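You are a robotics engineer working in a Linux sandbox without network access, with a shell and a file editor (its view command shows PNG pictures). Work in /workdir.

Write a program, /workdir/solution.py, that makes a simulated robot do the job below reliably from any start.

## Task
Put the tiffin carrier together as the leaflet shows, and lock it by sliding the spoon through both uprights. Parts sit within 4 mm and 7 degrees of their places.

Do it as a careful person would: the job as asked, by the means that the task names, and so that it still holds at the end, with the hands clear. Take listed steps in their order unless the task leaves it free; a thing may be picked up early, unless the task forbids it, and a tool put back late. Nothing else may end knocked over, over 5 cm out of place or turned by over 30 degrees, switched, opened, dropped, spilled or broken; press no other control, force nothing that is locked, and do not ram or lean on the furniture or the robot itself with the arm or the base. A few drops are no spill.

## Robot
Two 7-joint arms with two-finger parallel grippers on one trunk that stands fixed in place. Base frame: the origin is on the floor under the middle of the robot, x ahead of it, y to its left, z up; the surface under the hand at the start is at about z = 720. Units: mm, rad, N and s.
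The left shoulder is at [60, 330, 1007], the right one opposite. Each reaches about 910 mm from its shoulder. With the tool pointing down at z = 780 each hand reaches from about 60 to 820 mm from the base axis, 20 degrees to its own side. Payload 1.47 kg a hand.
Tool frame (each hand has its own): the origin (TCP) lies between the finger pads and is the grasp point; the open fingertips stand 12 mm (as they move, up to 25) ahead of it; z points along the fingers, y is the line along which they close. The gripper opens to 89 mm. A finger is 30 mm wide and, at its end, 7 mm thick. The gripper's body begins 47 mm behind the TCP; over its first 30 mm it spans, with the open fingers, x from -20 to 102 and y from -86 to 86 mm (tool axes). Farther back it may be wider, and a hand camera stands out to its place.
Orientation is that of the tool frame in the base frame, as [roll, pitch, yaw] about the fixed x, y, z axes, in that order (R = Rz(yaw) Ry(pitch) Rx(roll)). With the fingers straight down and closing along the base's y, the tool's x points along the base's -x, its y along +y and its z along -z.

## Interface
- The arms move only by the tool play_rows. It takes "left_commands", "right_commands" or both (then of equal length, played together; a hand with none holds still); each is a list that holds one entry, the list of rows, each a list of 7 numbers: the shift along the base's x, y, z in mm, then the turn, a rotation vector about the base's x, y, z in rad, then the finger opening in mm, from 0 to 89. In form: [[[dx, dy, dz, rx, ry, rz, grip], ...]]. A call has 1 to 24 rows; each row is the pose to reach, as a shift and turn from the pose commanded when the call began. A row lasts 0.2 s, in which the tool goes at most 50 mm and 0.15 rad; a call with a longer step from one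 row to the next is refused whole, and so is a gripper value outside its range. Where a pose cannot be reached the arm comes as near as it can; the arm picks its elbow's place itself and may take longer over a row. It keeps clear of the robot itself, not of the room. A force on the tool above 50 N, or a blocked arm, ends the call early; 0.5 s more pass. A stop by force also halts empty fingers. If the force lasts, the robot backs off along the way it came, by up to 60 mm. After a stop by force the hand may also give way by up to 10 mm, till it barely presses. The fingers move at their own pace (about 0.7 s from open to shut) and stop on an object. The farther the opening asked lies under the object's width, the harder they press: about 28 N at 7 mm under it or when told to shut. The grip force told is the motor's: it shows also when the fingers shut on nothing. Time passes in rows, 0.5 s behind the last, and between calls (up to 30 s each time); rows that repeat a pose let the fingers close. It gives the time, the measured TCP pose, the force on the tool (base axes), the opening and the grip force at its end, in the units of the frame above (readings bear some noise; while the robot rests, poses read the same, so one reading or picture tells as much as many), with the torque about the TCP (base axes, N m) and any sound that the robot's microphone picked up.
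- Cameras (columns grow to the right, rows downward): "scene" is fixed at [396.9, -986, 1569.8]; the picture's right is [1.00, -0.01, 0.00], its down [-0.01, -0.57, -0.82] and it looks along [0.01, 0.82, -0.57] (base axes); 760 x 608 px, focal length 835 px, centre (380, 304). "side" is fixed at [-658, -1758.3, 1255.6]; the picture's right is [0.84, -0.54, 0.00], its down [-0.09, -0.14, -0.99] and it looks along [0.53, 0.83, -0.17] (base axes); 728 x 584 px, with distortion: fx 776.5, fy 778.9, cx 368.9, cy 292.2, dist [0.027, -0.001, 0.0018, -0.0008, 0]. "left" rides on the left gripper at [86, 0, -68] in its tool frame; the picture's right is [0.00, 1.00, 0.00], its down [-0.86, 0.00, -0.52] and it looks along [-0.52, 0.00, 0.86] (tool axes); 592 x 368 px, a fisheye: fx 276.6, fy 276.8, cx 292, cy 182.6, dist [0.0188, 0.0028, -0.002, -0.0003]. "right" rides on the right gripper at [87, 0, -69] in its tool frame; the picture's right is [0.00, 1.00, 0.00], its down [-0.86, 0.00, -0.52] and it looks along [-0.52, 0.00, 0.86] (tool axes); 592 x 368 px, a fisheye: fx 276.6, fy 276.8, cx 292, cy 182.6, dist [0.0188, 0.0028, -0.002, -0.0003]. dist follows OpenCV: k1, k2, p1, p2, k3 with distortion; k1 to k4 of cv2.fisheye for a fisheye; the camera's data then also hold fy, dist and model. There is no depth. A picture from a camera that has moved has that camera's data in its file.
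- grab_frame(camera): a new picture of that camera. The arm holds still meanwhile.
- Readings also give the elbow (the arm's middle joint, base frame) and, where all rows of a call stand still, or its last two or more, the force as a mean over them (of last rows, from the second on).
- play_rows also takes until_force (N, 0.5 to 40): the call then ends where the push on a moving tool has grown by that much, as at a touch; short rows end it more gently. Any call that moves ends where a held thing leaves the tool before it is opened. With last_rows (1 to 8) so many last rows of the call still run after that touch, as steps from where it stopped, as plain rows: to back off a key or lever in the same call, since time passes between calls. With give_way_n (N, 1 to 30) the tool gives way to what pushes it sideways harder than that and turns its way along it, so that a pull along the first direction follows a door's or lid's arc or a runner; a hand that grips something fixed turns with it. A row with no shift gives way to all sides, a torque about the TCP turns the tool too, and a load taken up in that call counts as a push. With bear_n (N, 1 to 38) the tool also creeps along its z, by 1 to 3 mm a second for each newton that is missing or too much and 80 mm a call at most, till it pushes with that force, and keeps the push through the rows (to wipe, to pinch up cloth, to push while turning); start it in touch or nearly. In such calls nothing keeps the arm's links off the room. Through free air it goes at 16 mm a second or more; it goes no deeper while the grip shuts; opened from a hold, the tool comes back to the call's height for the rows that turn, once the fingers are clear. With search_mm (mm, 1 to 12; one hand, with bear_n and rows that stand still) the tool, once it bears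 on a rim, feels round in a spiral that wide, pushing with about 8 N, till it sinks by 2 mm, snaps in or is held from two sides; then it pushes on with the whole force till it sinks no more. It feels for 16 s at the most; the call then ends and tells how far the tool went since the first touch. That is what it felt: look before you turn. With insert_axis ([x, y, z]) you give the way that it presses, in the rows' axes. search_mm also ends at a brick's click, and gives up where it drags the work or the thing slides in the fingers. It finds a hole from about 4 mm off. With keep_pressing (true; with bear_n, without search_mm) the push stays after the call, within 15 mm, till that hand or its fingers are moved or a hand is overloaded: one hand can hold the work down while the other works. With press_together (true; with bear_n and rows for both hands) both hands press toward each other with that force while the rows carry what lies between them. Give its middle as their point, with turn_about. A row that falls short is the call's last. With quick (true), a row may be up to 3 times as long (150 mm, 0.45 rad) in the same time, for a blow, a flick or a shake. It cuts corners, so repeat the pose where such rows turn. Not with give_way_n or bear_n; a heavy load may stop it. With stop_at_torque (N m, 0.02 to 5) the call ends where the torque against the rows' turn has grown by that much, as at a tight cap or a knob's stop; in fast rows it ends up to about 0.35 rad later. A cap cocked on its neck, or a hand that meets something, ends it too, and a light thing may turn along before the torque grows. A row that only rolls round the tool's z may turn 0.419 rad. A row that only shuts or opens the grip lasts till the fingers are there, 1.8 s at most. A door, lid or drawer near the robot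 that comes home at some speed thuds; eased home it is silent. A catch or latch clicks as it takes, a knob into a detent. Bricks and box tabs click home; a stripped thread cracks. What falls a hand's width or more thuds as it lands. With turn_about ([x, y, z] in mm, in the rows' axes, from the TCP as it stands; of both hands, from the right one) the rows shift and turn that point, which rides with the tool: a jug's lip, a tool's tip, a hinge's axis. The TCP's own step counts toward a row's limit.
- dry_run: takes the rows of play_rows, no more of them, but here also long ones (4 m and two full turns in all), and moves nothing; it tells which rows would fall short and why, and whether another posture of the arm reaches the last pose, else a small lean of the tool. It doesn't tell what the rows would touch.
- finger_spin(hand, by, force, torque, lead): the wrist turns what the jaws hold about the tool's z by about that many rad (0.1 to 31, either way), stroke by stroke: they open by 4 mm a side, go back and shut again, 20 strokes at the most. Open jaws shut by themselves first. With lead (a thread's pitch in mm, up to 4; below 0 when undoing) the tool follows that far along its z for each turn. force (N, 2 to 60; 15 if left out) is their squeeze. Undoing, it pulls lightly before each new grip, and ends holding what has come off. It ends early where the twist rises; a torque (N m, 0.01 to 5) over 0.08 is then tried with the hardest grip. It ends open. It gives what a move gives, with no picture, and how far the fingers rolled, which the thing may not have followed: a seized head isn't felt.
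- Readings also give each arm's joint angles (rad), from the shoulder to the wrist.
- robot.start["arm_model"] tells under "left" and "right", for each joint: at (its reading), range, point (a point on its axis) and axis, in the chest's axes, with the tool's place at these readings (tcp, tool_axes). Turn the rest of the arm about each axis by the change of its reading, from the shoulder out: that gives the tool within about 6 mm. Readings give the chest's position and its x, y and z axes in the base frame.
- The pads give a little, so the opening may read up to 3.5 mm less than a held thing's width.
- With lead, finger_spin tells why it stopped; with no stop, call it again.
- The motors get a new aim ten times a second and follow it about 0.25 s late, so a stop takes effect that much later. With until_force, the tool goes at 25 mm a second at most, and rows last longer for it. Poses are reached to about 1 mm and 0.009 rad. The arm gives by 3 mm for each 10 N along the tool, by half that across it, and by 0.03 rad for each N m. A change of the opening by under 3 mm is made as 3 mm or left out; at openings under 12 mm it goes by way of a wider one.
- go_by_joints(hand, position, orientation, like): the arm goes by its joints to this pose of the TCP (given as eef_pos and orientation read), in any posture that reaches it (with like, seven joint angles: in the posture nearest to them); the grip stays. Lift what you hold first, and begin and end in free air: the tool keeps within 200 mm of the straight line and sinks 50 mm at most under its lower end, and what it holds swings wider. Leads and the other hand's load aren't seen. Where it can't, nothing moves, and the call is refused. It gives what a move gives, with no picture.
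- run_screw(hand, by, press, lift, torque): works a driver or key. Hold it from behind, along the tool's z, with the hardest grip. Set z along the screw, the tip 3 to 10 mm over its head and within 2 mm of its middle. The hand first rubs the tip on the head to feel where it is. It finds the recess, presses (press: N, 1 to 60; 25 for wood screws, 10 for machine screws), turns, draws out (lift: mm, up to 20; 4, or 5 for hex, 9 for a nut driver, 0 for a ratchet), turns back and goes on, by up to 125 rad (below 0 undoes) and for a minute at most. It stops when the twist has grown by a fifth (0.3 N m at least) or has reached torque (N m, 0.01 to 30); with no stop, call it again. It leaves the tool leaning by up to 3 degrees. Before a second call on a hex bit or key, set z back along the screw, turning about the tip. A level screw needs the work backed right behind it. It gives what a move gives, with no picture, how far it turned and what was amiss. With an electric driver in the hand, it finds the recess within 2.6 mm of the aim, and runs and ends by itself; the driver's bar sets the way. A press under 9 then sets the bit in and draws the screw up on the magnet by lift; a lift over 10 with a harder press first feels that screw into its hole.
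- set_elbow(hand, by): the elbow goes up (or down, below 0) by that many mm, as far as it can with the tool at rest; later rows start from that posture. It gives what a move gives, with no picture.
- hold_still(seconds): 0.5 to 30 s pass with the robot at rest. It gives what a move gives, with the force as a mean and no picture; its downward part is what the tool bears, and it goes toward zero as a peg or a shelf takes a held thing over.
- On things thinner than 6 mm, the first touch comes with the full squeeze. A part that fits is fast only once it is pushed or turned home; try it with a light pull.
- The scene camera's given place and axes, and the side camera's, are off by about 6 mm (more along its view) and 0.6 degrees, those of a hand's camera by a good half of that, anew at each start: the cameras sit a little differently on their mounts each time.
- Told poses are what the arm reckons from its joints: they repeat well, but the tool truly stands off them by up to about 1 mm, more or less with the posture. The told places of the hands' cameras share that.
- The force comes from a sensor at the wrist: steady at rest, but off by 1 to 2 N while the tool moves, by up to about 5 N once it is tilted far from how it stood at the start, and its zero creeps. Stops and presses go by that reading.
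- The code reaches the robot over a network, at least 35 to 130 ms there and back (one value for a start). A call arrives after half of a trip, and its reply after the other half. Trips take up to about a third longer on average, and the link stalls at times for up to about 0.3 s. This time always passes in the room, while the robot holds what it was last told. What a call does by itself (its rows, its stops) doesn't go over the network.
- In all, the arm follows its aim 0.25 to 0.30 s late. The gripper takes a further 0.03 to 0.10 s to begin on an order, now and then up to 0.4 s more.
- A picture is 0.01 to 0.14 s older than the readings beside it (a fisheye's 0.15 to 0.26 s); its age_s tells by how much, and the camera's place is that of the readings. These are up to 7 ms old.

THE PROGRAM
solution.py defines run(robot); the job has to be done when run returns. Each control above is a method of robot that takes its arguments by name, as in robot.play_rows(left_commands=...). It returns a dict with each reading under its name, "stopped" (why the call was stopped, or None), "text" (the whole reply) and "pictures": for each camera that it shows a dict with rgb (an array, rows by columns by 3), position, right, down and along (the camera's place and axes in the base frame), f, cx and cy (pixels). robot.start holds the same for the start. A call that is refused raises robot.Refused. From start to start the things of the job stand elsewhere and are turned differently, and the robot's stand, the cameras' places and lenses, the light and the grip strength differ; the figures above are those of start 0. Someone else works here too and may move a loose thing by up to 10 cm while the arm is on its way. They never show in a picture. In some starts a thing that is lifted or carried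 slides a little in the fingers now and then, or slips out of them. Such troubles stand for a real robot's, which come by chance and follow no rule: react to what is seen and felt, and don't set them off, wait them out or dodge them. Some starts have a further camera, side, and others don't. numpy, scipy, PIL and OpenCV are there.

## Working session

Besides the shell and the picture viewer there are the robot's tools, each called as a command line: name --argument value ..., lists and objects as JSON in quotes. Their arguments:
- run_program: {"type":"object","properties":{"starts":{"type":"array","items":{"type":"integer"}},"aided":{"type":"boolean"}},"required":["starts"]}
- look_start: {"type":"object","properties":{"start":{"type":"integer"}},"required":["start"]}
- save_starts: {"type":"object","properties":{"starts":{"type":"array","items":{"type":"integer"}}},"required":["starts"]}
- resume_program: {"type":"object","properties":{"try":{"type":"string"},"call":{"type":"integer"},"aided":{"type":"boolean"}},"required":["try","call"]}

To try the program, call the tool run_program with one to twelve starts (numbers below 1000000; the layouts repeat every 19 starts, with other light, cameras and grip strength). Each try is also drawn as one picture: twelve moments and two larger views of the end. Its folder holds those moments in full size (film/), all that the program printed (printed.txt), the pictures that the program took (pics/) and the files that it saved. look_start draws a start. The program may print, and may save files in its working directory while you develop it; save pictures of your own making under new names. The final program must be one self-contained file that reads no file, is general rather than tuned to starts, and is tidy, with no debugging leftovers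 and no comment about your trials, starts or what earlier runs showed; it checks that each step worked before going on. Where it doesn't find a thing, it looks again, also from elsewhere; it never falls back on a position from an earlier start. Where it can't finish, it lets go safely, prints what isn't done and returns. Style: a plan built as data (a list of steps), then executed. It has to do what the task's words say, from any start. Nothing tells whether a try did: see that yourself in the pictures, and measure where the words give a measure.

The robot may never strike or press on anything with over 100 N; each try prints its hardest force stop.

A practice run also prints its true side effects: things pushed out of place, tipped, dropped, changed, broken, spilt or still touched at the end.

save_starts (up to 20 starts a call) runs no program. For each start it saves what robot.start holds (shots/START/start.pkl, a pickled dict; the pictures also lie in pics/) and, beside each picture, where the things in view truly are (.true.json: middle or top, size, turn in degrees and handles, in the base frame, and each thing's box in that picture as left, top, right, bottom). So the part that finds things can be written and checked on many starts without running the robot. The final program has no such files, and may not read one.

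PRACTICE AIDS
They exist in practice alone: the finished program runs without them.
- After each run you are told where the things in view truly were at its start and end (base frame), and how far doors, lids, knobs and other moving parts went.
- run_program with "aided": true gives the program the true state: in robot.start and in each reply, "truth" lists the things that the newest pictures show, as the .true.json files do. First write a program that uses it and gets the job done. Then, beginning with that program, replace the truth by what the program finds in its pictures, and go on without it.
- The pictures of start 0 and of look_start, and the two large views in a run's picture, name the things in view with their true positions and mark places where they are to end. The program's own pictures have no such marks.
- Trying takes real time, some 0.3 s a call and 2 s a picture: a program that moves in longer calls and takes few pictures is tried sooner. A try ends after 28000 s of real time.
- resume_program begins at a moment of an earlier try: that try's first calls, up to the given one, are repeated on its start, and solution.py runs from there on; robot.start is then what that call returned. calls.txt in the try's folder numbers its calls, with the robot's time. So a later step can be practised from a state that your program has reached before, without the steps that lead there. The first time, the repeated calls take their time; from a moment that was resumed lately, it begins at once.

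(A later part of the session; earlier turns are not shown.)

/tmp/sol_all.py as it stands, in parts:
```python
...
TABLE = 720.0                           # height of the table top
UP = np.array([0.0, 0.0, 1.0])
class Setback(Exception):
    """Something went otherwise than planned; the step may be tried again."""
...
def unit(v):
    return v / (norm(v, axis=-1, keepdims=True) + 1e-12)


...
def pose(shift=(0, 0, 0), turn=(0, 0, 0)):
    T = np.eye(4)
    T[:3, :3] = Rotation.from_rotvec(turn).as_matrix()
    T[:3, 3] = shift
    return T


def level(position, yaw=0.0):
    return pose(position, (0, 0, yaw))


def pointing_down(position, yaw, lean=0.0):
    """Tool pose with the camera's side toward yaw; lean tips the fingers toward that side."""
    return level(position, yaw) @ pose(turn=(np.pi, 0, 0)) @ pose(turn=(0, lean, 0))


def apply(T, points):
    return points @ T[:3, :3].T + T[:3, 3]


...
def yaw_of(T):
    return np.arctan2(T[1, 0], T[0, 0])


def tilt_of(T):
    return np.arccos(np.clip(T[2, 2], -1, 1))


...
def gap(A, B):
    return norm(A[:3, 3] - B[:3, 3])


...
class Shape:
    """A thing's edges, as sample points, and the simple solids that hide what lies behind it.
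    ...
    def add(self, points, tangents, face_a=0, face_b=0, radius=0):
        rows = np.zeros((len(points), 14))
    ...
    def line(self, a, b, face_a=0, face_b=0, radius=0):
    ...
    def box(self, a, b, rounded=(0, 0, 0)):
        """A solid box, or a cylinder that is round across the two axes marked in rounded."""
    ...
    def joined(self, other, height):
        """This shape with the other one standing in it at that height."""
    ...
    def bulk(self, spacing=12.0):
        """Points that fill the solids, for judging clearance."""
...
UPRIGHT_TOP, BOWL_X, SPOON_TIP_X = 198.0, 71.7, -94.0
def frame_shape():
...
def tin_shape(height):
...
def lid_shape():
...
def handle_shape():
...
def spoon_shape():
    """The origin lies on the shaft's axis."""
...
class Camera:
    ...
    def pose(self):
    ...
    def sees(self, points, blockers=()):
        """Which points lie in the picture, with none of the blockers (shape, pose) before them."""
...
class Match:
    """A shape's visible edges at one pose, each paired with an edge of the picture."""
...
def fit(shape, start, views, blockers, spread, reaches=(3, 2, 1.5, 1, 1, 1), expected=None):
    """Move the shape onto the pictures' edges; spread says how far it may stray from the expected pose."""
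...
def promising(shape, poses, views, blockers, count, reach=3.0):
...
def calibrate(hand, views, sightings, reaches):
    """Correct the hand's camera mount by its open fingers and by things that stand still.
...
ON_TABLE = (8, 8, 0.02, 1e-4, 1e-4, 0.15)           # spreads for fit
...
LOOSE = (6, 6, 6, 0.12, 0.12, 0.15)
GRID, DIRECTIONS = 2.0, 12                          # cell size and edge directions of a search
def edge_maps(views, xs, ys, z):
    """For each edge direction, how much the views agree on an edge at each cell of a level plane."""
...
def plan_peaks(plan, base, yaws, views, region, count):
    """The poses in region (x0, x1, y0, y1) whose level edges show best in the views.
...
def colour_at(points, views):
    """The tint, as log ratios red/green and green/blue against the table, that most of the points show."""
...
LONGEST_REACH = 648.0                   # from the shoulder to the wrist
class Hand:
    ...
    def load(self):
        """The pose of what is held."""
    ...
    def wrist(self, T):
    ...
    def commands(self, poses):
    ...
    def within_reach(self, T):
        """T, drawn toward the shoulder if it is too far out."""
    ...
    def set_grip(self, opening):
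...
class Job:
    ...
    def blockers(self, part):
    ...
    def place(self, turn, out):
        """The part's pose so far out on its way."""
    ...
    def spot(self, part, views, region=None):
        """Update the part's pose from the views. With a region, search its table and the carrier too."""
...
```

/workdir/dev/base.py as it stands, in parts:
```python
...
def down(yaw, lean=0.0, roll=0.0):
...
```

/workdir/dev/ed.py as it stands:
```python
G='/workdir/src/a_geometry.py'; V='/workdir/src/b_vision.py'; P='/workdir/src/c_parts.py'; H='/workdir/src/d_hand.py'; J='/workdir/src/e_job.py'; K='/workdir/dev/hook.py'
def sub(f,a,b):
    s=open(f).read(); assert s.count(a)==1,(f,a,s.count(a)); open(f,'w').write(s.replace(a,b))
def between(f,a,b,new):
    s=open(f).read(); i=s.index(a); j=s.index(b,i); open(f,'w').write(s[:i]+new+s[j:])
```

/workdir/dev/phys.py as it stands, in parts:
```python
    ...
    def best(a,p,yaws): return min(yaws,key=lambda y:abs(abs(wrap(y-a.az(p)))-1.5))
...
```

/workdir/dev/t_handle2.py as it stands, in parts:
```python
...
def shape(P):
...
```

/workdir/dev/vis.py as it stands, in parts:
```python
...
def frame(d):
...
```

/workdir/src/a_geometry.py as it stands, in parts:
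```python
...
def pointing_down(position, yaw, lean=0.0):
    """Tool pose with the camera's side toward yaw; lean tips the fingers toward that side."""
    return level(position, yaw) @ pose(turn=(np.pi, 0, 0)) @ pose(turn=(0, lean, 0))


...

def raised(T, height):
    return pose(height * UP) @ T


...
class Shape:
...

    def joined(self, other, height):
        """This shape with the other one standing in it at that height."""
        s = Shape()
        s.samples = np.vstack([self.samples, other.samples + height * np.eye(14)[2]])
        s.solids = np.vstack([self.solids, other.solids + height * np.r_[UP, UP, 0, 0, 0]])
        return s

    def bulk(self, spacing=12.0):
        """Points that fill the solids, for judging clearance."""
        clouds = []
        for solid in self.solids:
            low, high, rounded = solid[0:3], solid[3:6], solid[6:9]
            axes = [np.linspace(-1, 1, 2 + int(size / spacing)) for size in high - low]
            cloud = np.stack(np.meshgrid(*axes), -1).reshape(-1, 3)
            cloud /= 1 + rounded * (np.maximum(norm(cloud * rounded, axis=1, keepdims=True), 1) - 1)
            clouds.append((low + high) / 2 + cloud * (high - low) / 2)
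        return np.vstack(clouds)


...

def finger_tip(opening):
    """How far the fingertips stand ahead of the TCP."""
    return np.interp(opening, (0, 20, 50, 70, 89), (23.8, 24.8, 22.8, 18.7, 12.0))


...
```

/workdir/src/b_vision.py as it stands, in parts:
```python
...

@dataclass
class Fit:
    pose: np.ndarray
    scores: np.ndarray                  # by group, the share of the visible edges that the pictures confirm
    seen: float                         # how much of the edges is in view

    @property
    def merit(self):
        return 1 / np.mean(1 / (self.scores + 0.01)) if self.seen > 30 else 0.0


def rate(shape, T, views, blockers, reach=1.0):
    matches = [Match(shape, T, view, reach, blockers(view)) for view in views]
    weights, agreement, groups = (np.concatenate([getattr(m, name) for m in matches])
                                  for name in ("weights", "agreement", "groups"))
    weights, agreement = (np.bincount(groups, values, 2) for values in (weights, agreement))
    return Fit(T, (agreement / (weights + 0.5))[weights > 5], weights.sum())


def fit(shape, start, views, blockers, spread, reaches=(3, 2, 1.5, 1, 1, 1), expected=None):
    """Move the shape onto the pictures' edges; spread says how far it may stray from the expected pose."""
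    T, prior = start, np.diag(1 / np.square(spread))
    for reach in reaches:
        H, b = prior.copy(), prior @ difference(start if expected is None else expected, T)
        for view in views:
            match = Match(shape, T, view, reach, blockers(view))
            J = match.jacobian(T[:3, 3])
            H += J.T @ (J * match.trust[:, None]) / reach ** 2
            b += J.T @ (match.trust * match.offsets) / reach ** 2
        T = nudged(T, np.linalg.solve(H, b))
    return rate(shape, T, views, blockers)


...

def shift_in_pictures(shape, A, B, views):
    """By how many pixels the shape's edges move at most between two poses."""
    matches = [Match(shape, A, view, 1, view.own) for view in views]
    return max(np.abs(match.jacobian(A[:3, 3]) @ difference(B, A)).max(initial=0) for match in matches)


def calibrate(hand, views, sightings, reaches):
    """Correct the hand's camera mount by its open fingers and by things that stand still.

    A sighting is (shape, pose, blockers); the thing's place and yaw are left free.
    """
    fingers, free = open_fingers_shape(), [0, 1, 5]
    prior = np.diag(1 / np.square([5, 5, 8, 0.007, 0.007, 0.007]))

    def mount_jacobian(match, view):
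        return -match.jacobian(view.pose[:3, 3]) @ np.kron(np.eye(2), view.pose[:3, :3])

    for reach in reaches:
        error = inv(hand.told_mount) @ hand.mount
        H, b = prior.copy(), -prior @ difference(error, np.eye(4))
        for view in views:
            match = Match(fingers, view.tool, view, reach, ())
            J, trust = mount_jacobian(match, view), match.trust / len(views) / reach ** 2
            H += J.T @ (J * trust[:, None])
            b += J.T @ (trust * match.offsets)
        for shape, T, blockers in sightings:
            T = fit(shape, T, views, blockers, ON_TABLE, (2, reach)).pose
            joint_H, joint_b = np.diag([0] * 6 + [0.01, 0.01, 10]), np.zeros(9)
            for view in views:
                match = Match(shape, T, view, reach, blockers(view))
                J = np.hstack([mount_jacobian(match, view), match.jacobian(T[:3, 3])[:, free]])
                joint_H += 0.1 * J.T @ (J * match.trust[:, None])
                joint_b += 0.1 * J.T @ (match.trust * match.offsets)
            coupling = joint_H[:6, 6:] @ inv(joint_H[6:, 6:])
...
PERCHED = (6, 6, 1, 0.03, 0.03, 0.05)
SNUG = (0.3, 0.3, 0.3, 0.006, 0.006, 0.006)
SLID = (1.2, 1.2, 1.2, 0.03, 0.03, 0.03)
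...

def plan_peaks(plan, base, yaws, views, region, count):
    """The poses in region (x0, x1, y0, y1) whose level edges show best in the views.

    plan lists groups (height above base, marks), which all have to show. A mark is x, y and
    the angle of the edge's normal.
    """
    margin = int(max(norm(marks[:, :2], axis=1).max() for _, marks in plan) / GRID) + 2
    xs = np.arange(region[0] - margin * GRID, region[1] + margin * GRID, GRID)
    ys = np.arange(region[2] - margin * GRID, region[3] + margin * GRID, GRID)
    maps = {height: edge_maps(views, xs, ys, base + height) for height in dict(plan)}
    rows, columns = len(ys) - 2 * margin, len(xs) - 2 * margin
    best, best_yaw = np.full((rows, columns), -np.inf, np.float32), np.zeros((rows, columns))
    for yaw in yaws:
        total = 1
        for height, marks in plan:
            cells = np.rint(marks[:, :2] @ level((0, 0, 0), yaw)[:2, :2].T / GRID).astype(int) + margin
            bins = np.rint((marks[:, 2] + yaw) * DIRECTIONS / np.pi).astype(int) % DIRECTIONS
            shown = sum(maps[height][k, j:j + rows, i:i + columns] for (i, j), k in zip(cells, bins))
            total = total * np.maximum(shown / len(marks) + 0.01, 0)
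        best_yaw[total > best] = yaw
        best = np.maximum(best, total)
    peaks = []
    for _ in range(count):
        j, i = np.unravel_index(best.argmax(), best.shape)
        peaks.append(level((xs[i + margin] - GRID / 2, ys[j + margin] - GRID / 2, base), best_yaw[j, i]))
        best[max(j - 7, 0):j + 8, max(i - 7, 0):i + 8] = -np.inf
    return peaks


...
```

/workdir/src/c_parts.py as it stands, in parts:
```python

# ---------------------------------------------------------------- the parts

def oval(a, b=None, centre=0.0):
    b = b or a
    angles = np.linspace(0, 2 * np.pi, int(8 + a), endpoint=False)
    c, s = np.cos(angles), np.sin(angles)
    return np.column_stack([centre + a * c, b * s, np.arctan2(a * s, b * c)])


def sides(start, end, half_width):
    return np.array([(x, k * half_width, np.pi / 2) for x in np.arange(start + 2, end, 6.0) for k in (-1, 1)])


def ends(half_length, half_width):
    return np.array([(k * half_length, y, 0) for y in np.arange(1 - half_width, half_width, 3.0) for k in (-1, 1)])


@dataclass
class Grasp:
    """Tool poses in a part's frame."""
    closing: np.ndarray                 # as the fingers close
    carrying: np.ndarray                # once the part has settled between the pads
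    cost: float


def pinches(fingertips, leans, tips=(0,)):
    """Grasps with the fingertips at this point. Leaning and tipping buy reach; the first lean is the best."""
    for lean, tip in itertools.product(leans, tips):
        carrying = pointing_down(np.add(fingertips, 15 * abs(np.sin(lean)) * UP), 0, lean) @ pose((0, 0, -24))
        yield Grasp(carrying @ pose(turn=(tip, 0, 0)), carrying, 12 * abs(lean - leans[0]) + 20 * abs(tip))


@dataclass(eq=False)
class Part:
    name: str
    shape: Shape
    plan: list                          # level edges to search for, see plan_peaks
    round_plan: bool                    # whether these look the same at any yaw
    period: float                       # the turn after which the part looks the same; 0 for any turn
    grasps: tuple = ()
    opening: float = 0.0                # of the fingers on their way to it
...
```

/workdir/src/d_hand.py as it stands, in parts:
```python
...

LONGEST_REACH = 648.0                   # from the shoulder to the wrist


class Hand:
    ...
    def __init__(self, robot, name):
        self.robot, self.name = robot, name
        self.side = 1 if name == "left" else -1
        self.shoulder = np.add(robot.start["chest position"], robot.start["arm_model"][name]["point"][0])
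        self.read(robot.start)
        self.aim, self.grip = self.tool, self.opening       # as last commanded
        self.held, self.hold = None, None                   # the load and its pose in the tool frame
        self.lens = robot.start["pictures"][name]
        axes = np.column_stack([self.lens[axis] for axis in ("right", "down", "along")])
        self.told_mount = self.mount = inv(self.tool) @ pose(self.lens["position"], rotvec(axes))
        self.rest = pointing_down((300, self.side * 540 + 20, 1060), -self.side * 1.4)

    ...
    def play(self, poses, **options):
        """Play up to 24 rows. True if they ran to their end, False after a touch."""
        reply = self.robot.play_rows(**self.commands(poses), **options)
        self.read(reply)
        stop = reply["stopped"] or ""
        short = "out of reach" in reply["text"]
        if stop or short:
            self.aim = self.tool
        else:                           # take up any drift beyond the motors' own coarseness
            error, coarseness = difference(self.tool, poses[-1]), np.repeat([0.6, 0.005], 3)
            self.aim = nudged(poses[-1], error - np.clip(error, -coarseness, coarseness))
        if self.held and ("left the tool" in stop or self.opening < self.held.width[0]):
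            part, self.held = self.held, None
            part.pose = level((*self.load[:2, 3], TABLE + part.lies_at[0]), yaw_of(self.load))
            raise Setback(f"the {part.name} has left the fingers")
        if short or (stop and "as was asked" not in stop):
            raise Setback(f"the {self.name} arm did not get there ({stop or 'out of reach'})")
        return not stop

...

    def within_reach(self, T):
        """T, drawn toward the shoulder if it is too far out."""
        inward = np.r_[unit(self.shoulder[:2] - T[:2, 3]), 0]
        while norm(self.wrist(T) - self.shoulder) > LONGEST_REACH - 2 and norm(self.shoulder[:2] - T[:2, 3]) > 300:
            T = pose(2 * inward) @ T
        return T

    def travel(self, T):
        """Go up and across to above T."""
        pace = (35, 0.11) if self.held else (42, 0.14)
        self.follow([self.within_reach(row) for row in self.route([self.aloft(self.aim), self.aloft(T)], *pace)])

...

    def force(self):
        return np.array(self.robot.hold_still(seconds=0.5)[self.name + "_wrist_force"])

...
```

```bash
cd /workdir; cp -r src /tmp/src_012; PYTHONPATH=dev python - <<'EOF'
from ed import *
# ---------------- geometry
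sub(G,'''def raised(T, height):
''','''def slant_of(tool):
    """How far a tool is from pointing down."""
    return np.pi - tilt_of(tool)


def rolled(angle):
    return pose(turn=(angle, 0, 0))


def heading(position, along):
    """The pose with its x in this direction and its y level."""
    return level(position, np.arctan2(along[1], along[0])) @ pose(turn=(0, -np.arcsin(unit(along)[2]), 0))


def drawn_back(tool, distance):
    return tool @ pose(-distance * UP)


def raised(T, height):
''')
sub(G,"level(position, yaw) @ pose(turn=(np.pi, 0, 0)) @ pose(turn=(0, lean, 0))","level(position, yaw) @ rolled(np.pi) @ pose(turn=(0, lean, 0))")
between(G,'    def joined(self','    def bulk','''    def joined(self, other, shift):
        """This shape with the other one standing in it at that place."""
        s = Shape()
        s.samples = np.vstack([self.samples, other.samples + np.r_[shift, np.zeros(11)]])
        s.solids = np.vstack([self.solids, other.solids + np.r_[shift, shift, 0, 0, 0]])
        return s

''')
sub(G,'''def finger_tip(opening):''','''def spoon_profile_shape():
    """The spoon as seen edge-on; the second group is the underside of its bowl."""
    s = Shape()
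    for z in (-1, 1):
        s.line((-86, 0, z), (49, 0, z), radius=0.01)
    s.line((BOWL_X - 21, 0, 1), (BOWL_X + 21, 0, 1), radius=0.01)
    s.group = 1
    angles = np.linspace(-1, 1, 30)
    c, n = np.cos(angles), np.sin(angles)
    s.add(np.column_stack([BOWL_X + 21 * n, 0 * c, 1 - 5.6 * c]), unit(np.column_stack([21 * c, 0 * c, 5.6 * n])), radius=0.01)
    return s


def spoon_rest_shape():
    """Its solids, in the frame of the spoon that lies on it."""
    s = Shape()
    s.box((-70, -16, -25.6), (48, 16, -19))
    for x in (-70, 38):
        s.box((x, -16, -19), (x + 10, 16, -1))
    return s


def finger_tip(opening):''')
# ---------------- vision
between(V,'@dataclass\nclass Fit:','def fit(shape','''@dataclass
class Fit:
    pose: np.ndarray
    shown: np.ndarray                   # by group, how much of the edges is in view
    confirmed: np.ndarray               # and how much of that the pictures confirm

    @property
    def seen(self):
        return self.shown.sum()

    @property
    def merit(self):
        """The confirmed share, ruled by the worse group; a hidden group counts as middling."""
        return 1 / np.mean((self.shown + 3) / (self.confirmed + 1.2)) if self.seen > 30 else 0.0

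    @property
    def best_share(self):
        return (self.confirmed / (self.shown + 3)).max()


def rate(shape, T, views, blockers, reach=1.0):
    matches = [Match(shape, T, view, reach, blockers(view)) for view in views]
    weights, agreement, groups = (np.concatenate([getattr(m, name) for m in matches])
                                  for name in ("weights", "agreement", "groups"))
    return Fit(T, np.bincount(groups, weights, 2), np.bincount(groups, agreement, 2))


''')
between(V,'def shift_in_pictures','def calibrate','''def best_of(fits):
    return max(fits, key=lambda f: f.merit, default=Fit(None, np.zeros(2), np.zeros(2)))


def fit_loosely(shape, guesses, views, blockers, count):
    """The best fit that starts from one of the most promising guesses."""
    return best_of(fit(shape, T, views, blockers, LOOSE, (5, 3, 2, 1.5, 1, 1, 1))
                   for T in promising(shape, guesses, views, blockers, count))


''')
sub(V,"SNUG = (0.3,","SHIFTED = (3, 3, 3, 0.001, 0.001, 0.001)\nSNUG = (0.3,")
open(P,'w').write('''

# ---------------------------------------------------------------- the parts

def oval(a, b=None, centre=0.0):
    b = b or a
    angles = np.linspace(0, 2 * np.pi, int(8 + a), endpoint=False)
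    c, s = np.cos(angles), np.sin(angles)
    return np.column_stack([centre + a * c, b * s, np.arctan2(a * s, b * c)])


def sides(start, end, half_width, y=0.0):
    return np.array([(x, y + k * half_width, np.pi / 2) for x in np.arange(start + 2, end, 6.0) for k in (-1, 1)])


def ends(half_length, start, end):
    return np.array([(k * half_length, y, 0) for y in np.arange(start + 1, end, 3.0) for k in (-1, 1)])


@dataclass
class Lie:
    """A way in which a part rests on the table."""
    plan: list                          # the level edges that it shows, see plan_peaks
    height: float = 0.0                 # of the part's origin
    roll: float = 0.0

    def at(self, T):
        """The part's pose over T, a level pose on the table."""
        return raised(T, self.height) @ rolled(self.roll)


@dataclass
class Grasp:
    """Tool poses in a part's frame."""
    closing: np.ndarray                 # as the fingers close
    carrying: np.ndarray                # once the part has settled between the pads
    cost: float
    opening: float                      # of the fingers on their way to it
    width: tuple                        # range of the opening when the part is held
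    deeper: float = 0.0                 # how much deeper the fingers go, unless they touch the table before


def pinches(fingertips, opening, width, leans, tips=(0,)):
    """Grasps with the fingertips at this point. Leaning and tipping buy reach; the first lean is the best."""
    grasps = []
    for lean, tip in itertools.product(leans, tips):
        tool = drawn_back(pointing_down(np.add(fingertips, 15 * abs(np.sin(lean)) * UP), 0, lean), 24)
        grasps.append(Grasp(tool @ rolled(tip), tool, 12 * abs(lean - leans[0]) + 20 * abs(tip), opening, width))
    return grasps


def pickup(fingertips, cost, *how):
    """A grasp for a fallen part, with the fingertips at this pose."""
    return Grasp(drawn_back(fingertips, 24), drawn_back(fingertips, 24), 30 + cost, *how)


@dataclass(eq=False)
class Part:
    name: str
    shape: Shape
    lies: list = ()                     # the first is how it is laid out
    round_plan: bool = False            # whether their level edges look the same at any yaw
    period: float = 2 * np.pi           # the turn after which the part looks the same; 0 for any turn
    grasps: list = ()
    pickups: list = ()
    colour: str = None
    colour_points: np.ndarray = None
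    profile: Shape = None               # of a flat part, which looks the same from above and below
    pose: np.ndarray = None             # where it was last seen
    fallen: bool = False                # whether it may have turned over

    def __post_init__(self):
        self.bulk = self.shape.bulk()

    @property
    def side_unknown(self):
        return self.fallen and self.profile is not None

    def lies_flat(self):
        return any(abs(self.pose[2, 3] - TABLE - lie.height) < 1.5 and abs(tilt_of(self.pose) - lie.roll) < 0.01
                   for lie in self.lies)

    def twins(self, T):
        """All poses at which the part would look as it does at T."""
        turns = np.arange(0, 2 * np.pi - 1e-6, self.period or np.pi / 6)
        return [T @ level((0, 0, 0), turn) for turn in turns]

    def shift(self, A, B):
        """How far its points move at most between two poses."""
        return norm(apply(A, self.bulk) - apply(B, self.bulk), axis=1).max()


LEANS = (0, -0.2, 0.2, -0.35, 0.35)


def make_tin(name, height, colour):
    rim = oval(50.5)
    wall = np.array([(x, y, height - depth) for x, y in rim[:, :2] for depth in (20, 28)])
    grasps = [grasp for side in (-1, 1)
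              for grasp in pinches((0, side * 51, max(height - 34, 12)), 36, (1.5, 12), LEANS, (0, -0.3, 0.3))]
    return Part(name, tin_shape(height), [Lie([(height, rim)])], True, np.pi, grasps, colour=colour, colour_points=wall)


def make_handle():
    upright = Lie([(22, sides(-68, 68, 14)), (22, ends(68, -14, 14)), (65, sides(-38, 38, 8))])
    on_side = Lie([(8, sides(-38, 38, 8, -63)), (32, sides(-68, 68, 1, -24.4)), (41, ends(38, -24, -5))], 24.05, 1.823)
    by_plate = [pickup(pose((67, -k * 9, 21.6)) @ rolled(k * np.pi / 2), 0, 32, (0.3, 5)) for k in (-1, 1)]
    return Part("handle", handle_shape(), [upright, on_side], False, np.pi,
                pinches((0, 0, 40), 44, (11, 19), LEANS), by_plate)


def make_spoon():
    outline = [sides(SPOON_TIP_X, 50, 4), oval(21, 14, BOWL_X)]
    lies = [Lie([(height + 1, marks) for marks in outline], height) for height in (25.6, 2.5)]
    by_bowl = pinches((BOWL_X + 2, 0, -20), 46, (22, 31), (-0.15, -0.28, -0.42, 0))
    by_shaft = [pickup(pointing_down((x, 0, 1), yaw), abs(x + 10) / 10, 24, (4, 10), 14)
                for x in (-70, -50, -30, -10, 10) for yaw in (0, np.pi)]
    return Part("spoon", spoon_shape(), lies, grasps=by_bowl, pickups=by_shaft, profile=spoon_profile_shape())


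def make_parts():
    parts = [
        Part("frame", frame_shape(), [Lie([(3, oval(46))])], True, np.pi),
        make_tin("deep tin", 62, "green"),
        make_tin("medium tin", 52, "yellow"),
        make_tin("shallow tin", 42, "red"),
        Part("lid", lid_shape(), [Lie([(8, oval(52.6)), (22, oval(10.5))])], True, 0,
             pinches((0, 0, 10.5), 46, (16, 25), LEANS)),
        make_handle(),
        make_spoon(),
    ]
    return {part.name: part for part in parts}


def sightings(part, lie, views, region, count):
    """Poses in the region at which the part may be lying in this way."""
    yaws = [0.0] if part.round_plan else np.arange(0, 2 * np.pi if lie.roll else part.period, 0.04)
    return [lie.at(T) for T in plan_peaks(lie.plan, yaws, views, region, count)]


def search_lying(part, lie, views, blockers, region):
    peaks = sightings(part, lie, views, region, 5)
    peaks = [T for T in peaks if not part.colour or colour_at(apply(T, part.colour_points), views) == part.colour]
    if part.round_plan and part.period:
        peaks = [best_yaw(part.shape, T, views, blockers) for T in peaks[:3]]
    return best_of(fit(part.shape, T, views, blockers, ON_TABLE) for T in promising(part.shape, peaks, views, blockers, 3, 2))


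def best_yaw(shape, T, views, blockers):
    nearest = sorted((view for view in views if view.sees(T[None, :3, 3])[0]), key=lambda view: gap(view.pose, T))
    turns = [T @ level((0, 0, 0), yaw) for yaw in np.arange(0, np.pi, 0.06)]
    return promising(shape, turns, nearest[:3] or views, blockers, 1, 2)[0]


def search_leaning(part, views, blockers, region):
    """Fit a long part that lies with one end or both on something.

    In a single view it looks much as if it lay on the table; the other views tell how high its ends are.
    """
    lie, guesses = part.lies[-1], []
    for view in views:
        eye = view.pose[:3, 3]
        for T in promising(part.shape, sightings(part, lie, [view], region, 4), [view], blockers, 2):
            tips = apply(T, np.array([(70, 0, 0), (-70, 0, 0)]))
            for lifts in itertools.product((0, 8, 17, 27, 42, 60, 80), repeat=2):
                head, tail = tips + (eye - tips) * np.array(lifts)[:, None] / (eye[2] - T[2, 3])
                guesses.append(heading(head, head - tail) @ pose((-70, 0, 0)) @ rolled(lie.roll))
    return fit_loosely(part.shape, guesses, views, blockers, 6)
''')
sub(V,'''def plan_peaks(plan, base, yaws, views, region, count):
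    """The poses in region (x0, x1, y0, y1) whose level edges show best in the views.

    plan lists groups (height above base, marks)''','''def plan_peaks(plan, yaws, views, region, count):
    """The level poses on the table, within region, at which the plan's edges show best in the views.

    plan lists groups (height above the table, marks)''')
sub(V,"edge_maps(views, xs, ys, base + height)","edge_maps(views, xs, ys, TABLE + height)")
sub(V,"ys[j + margin] - GRID / 2, base)","ys[j + margin] - GRID / 2, TABLE)")
sub(V,'''def calibrate(hand, views, sightings, reaches):''','''def calibrate(hand, views, landmarks, reaches):''')
sub(V,"A sighting is (shape","A landmark is (shape")
sub(V,"for shape, T, blockers in sightings:","for shape, T, blockers in landmarks:")
# ---------------- hand
sub(H,'''LONGEST_REACH = 648.0                   # from the shoulder to the wrist
''','''LONGEST_REACH = 648.0                   # from the shoulder to the wrist
TRUNK_X = 185.0                         # a load stays ahead of this, clear of the trunk and the arms' columns
''')
sub(H,'''        self.held, self.hold = None, None                   # the load and its pose in the tool frame
''','''        self.held, self.hold = None, None                   # the load and its pose in the tool frame
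        self.grasp = None                                   # the one in use
''')
sub(H,'''        reply = self.robot.play_rows(**self.commands(poses), **options)
''','''        try:
            reply = self.robot.play_rows(**self.commands(poses), **options)
        except self.robot.Refused as reason:
            raise Setback(f"the {self.name} arm has refused a move ({reason})")
''')
sub(H,'''self.opening < self.held.width[0]):
            part, self.held = self.held, None
            part.pose = level((*self.load[:2, 3], TABLE + part.lies_at[0]), yaw_of(self.load))
''','''self.opening < self.grasp.width[0]):
            part, self.held = self.held, None
            part.pose, part.fallen = part.lies[0].at(level((*self.load[:2, 3], TABLE), yaw_of(self.load))), True
''')
between(H,'    def within_reach','    def travel','''    def within_reach(self, T):
        """T, drawn toward the shoulder if it is too far out, or pushed ahead if the load is too near the robot."""
        inward = np.r_[unit(self.shoulder[:2] - T[:2, 3]), 0]
        while norm(self.wrist(T) - self.shoulder) > LONGEST_REACH - 2 and norm(self.shoulder[:2] - T[:2, 3]) > 300:
            T = pose(2 * inward) @ T
        nearest = apply(T @ self.hold, self.held.bulk)[:, 0].min() if self.held else TRUNK_X
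        return pose((max(TRUNK_X - nearest, 0), 0, 0)) @ T

''')
sub(H,'''    def force(self):''','''    def close(self, part):
        self.set_grip(0)
        if not self.grasp.width[0] < self.opening < self.grasp.width[1]:
            raise Setback(f"the {self.name} fingers have not closed on the {part.name}")

    def release(self):
        self.held = None
        if self.grasp and self.grip < self.grasp.opening:
            self.set_grip(self.grasp.opening)

    def force(self):''')
EOF
```

```text
(no output)
```

```bash
cd /workdir; diff -q src /tmp/src_012; grep -n "def \|^class " src/c_parts.py src/d_hand.py | head -70
```

```text
Files src/a_geometry.py and /tmp/src_012/a_geometry.py differ
Files src/b_vision.py and /tmp/src_012/b_vision.py differ
Files src/c_parts.py and /tmp/src_012/c_parts.py differ
Files src/d_hand.py and /tmp/src_012/d_hand.py differ
src/c_parts.py:5:def oval(a, b=None, centre=0.0):
src/c_parts.py:12:def sides(start, end, half_width, y=0.0):
src/c_parts.py:16:def ends(half_length, start, end):
src/c_parts.py:21:class Lie:
src/c_parts.py:27:    def at(self, T):
src/c_parts.py:33:class Grasp:
src/c_parts.py:43:def pinches(fingertips, opening, width, leans, tips=(0,)):
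src/c_parts.py:52:def pickup(fingertips, cost, *how):
src/c_parts.py:58:class Part:
src/c_parts.py:72:    def __post_init__(self):
src/c_parts.py:76:    def side_unknown(self):
src/c_parts.py:79:    def lies_flat(self):
src/c_parts.py:83:    def twins(self, T):
src/c_parts.py:88:    def shift(self, A, B):
src/c_parts.py:96:def make_tin(name, height, colour):
src/c_parts.py:104:def make_handle():
src/c_parts.py:112:def make_spoon():
src/c_parts.py:121:def make_parts():
src/c_parts.py:135:def sightings(part, lie, views, region, count):
src/c_parts.py:141:def search_lying(part, lie, views, blockers, region):
src/c_parts.py:149:def best_yaw(shape, T, views, blockers):
src/c_parts.py:155:def search_leaning(part, views, blockers, region):
src/d_hand.py:9:class Hand:
src/d_hand.py:12:    def __init__(self, robot, name):
src/d_hand.py:25:    def read(self, reply):
src/d_hand.py:32:    def load(self):
src/d_hand.py:37:    def parked(self):
src/d_hand.py:40:    def picture(self):
src/d_hand.py:43:    def bearing(self, T):
src/d_hand.py:46:    def wrist(self, T):
src/d_hand.py:51:    def strain(self, T):
src/d_hand.py:59:    def footprint(self, tools):
src/d_hand.py:64:    def route(self, waypoints, step, turn_step):
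src/d_hand.py:84:    def commands(self, poses):
src/d_hand.py:92:    def can_follow(self, waypoints):
src/d_hand.py:99:    def play(self, poses, **options):
src/d_hand.py:121:    def follow(self, poses, touch=None):
src/d_hand.py:126:    def go(self, T, step=None, touch=None):
src/d_hand.py:130:    def feel_to(self, T, step=None, touch=6.0):
src/d_hand.py:135:    def aloft(self, T):
src/d_hand.py:140:    def within_reach(self, T):
src/d_hand.py:148:    def travel(self, T):
src/d_hand.py:153:    def set_grip(self, opening):
src/d_hand.py:157:    def close(self, part):
src/d_hand.py:162:    def release(self):
src/d_hand.py:167:    def force(self):
src/d_hand.py:170:    def park(self):
```

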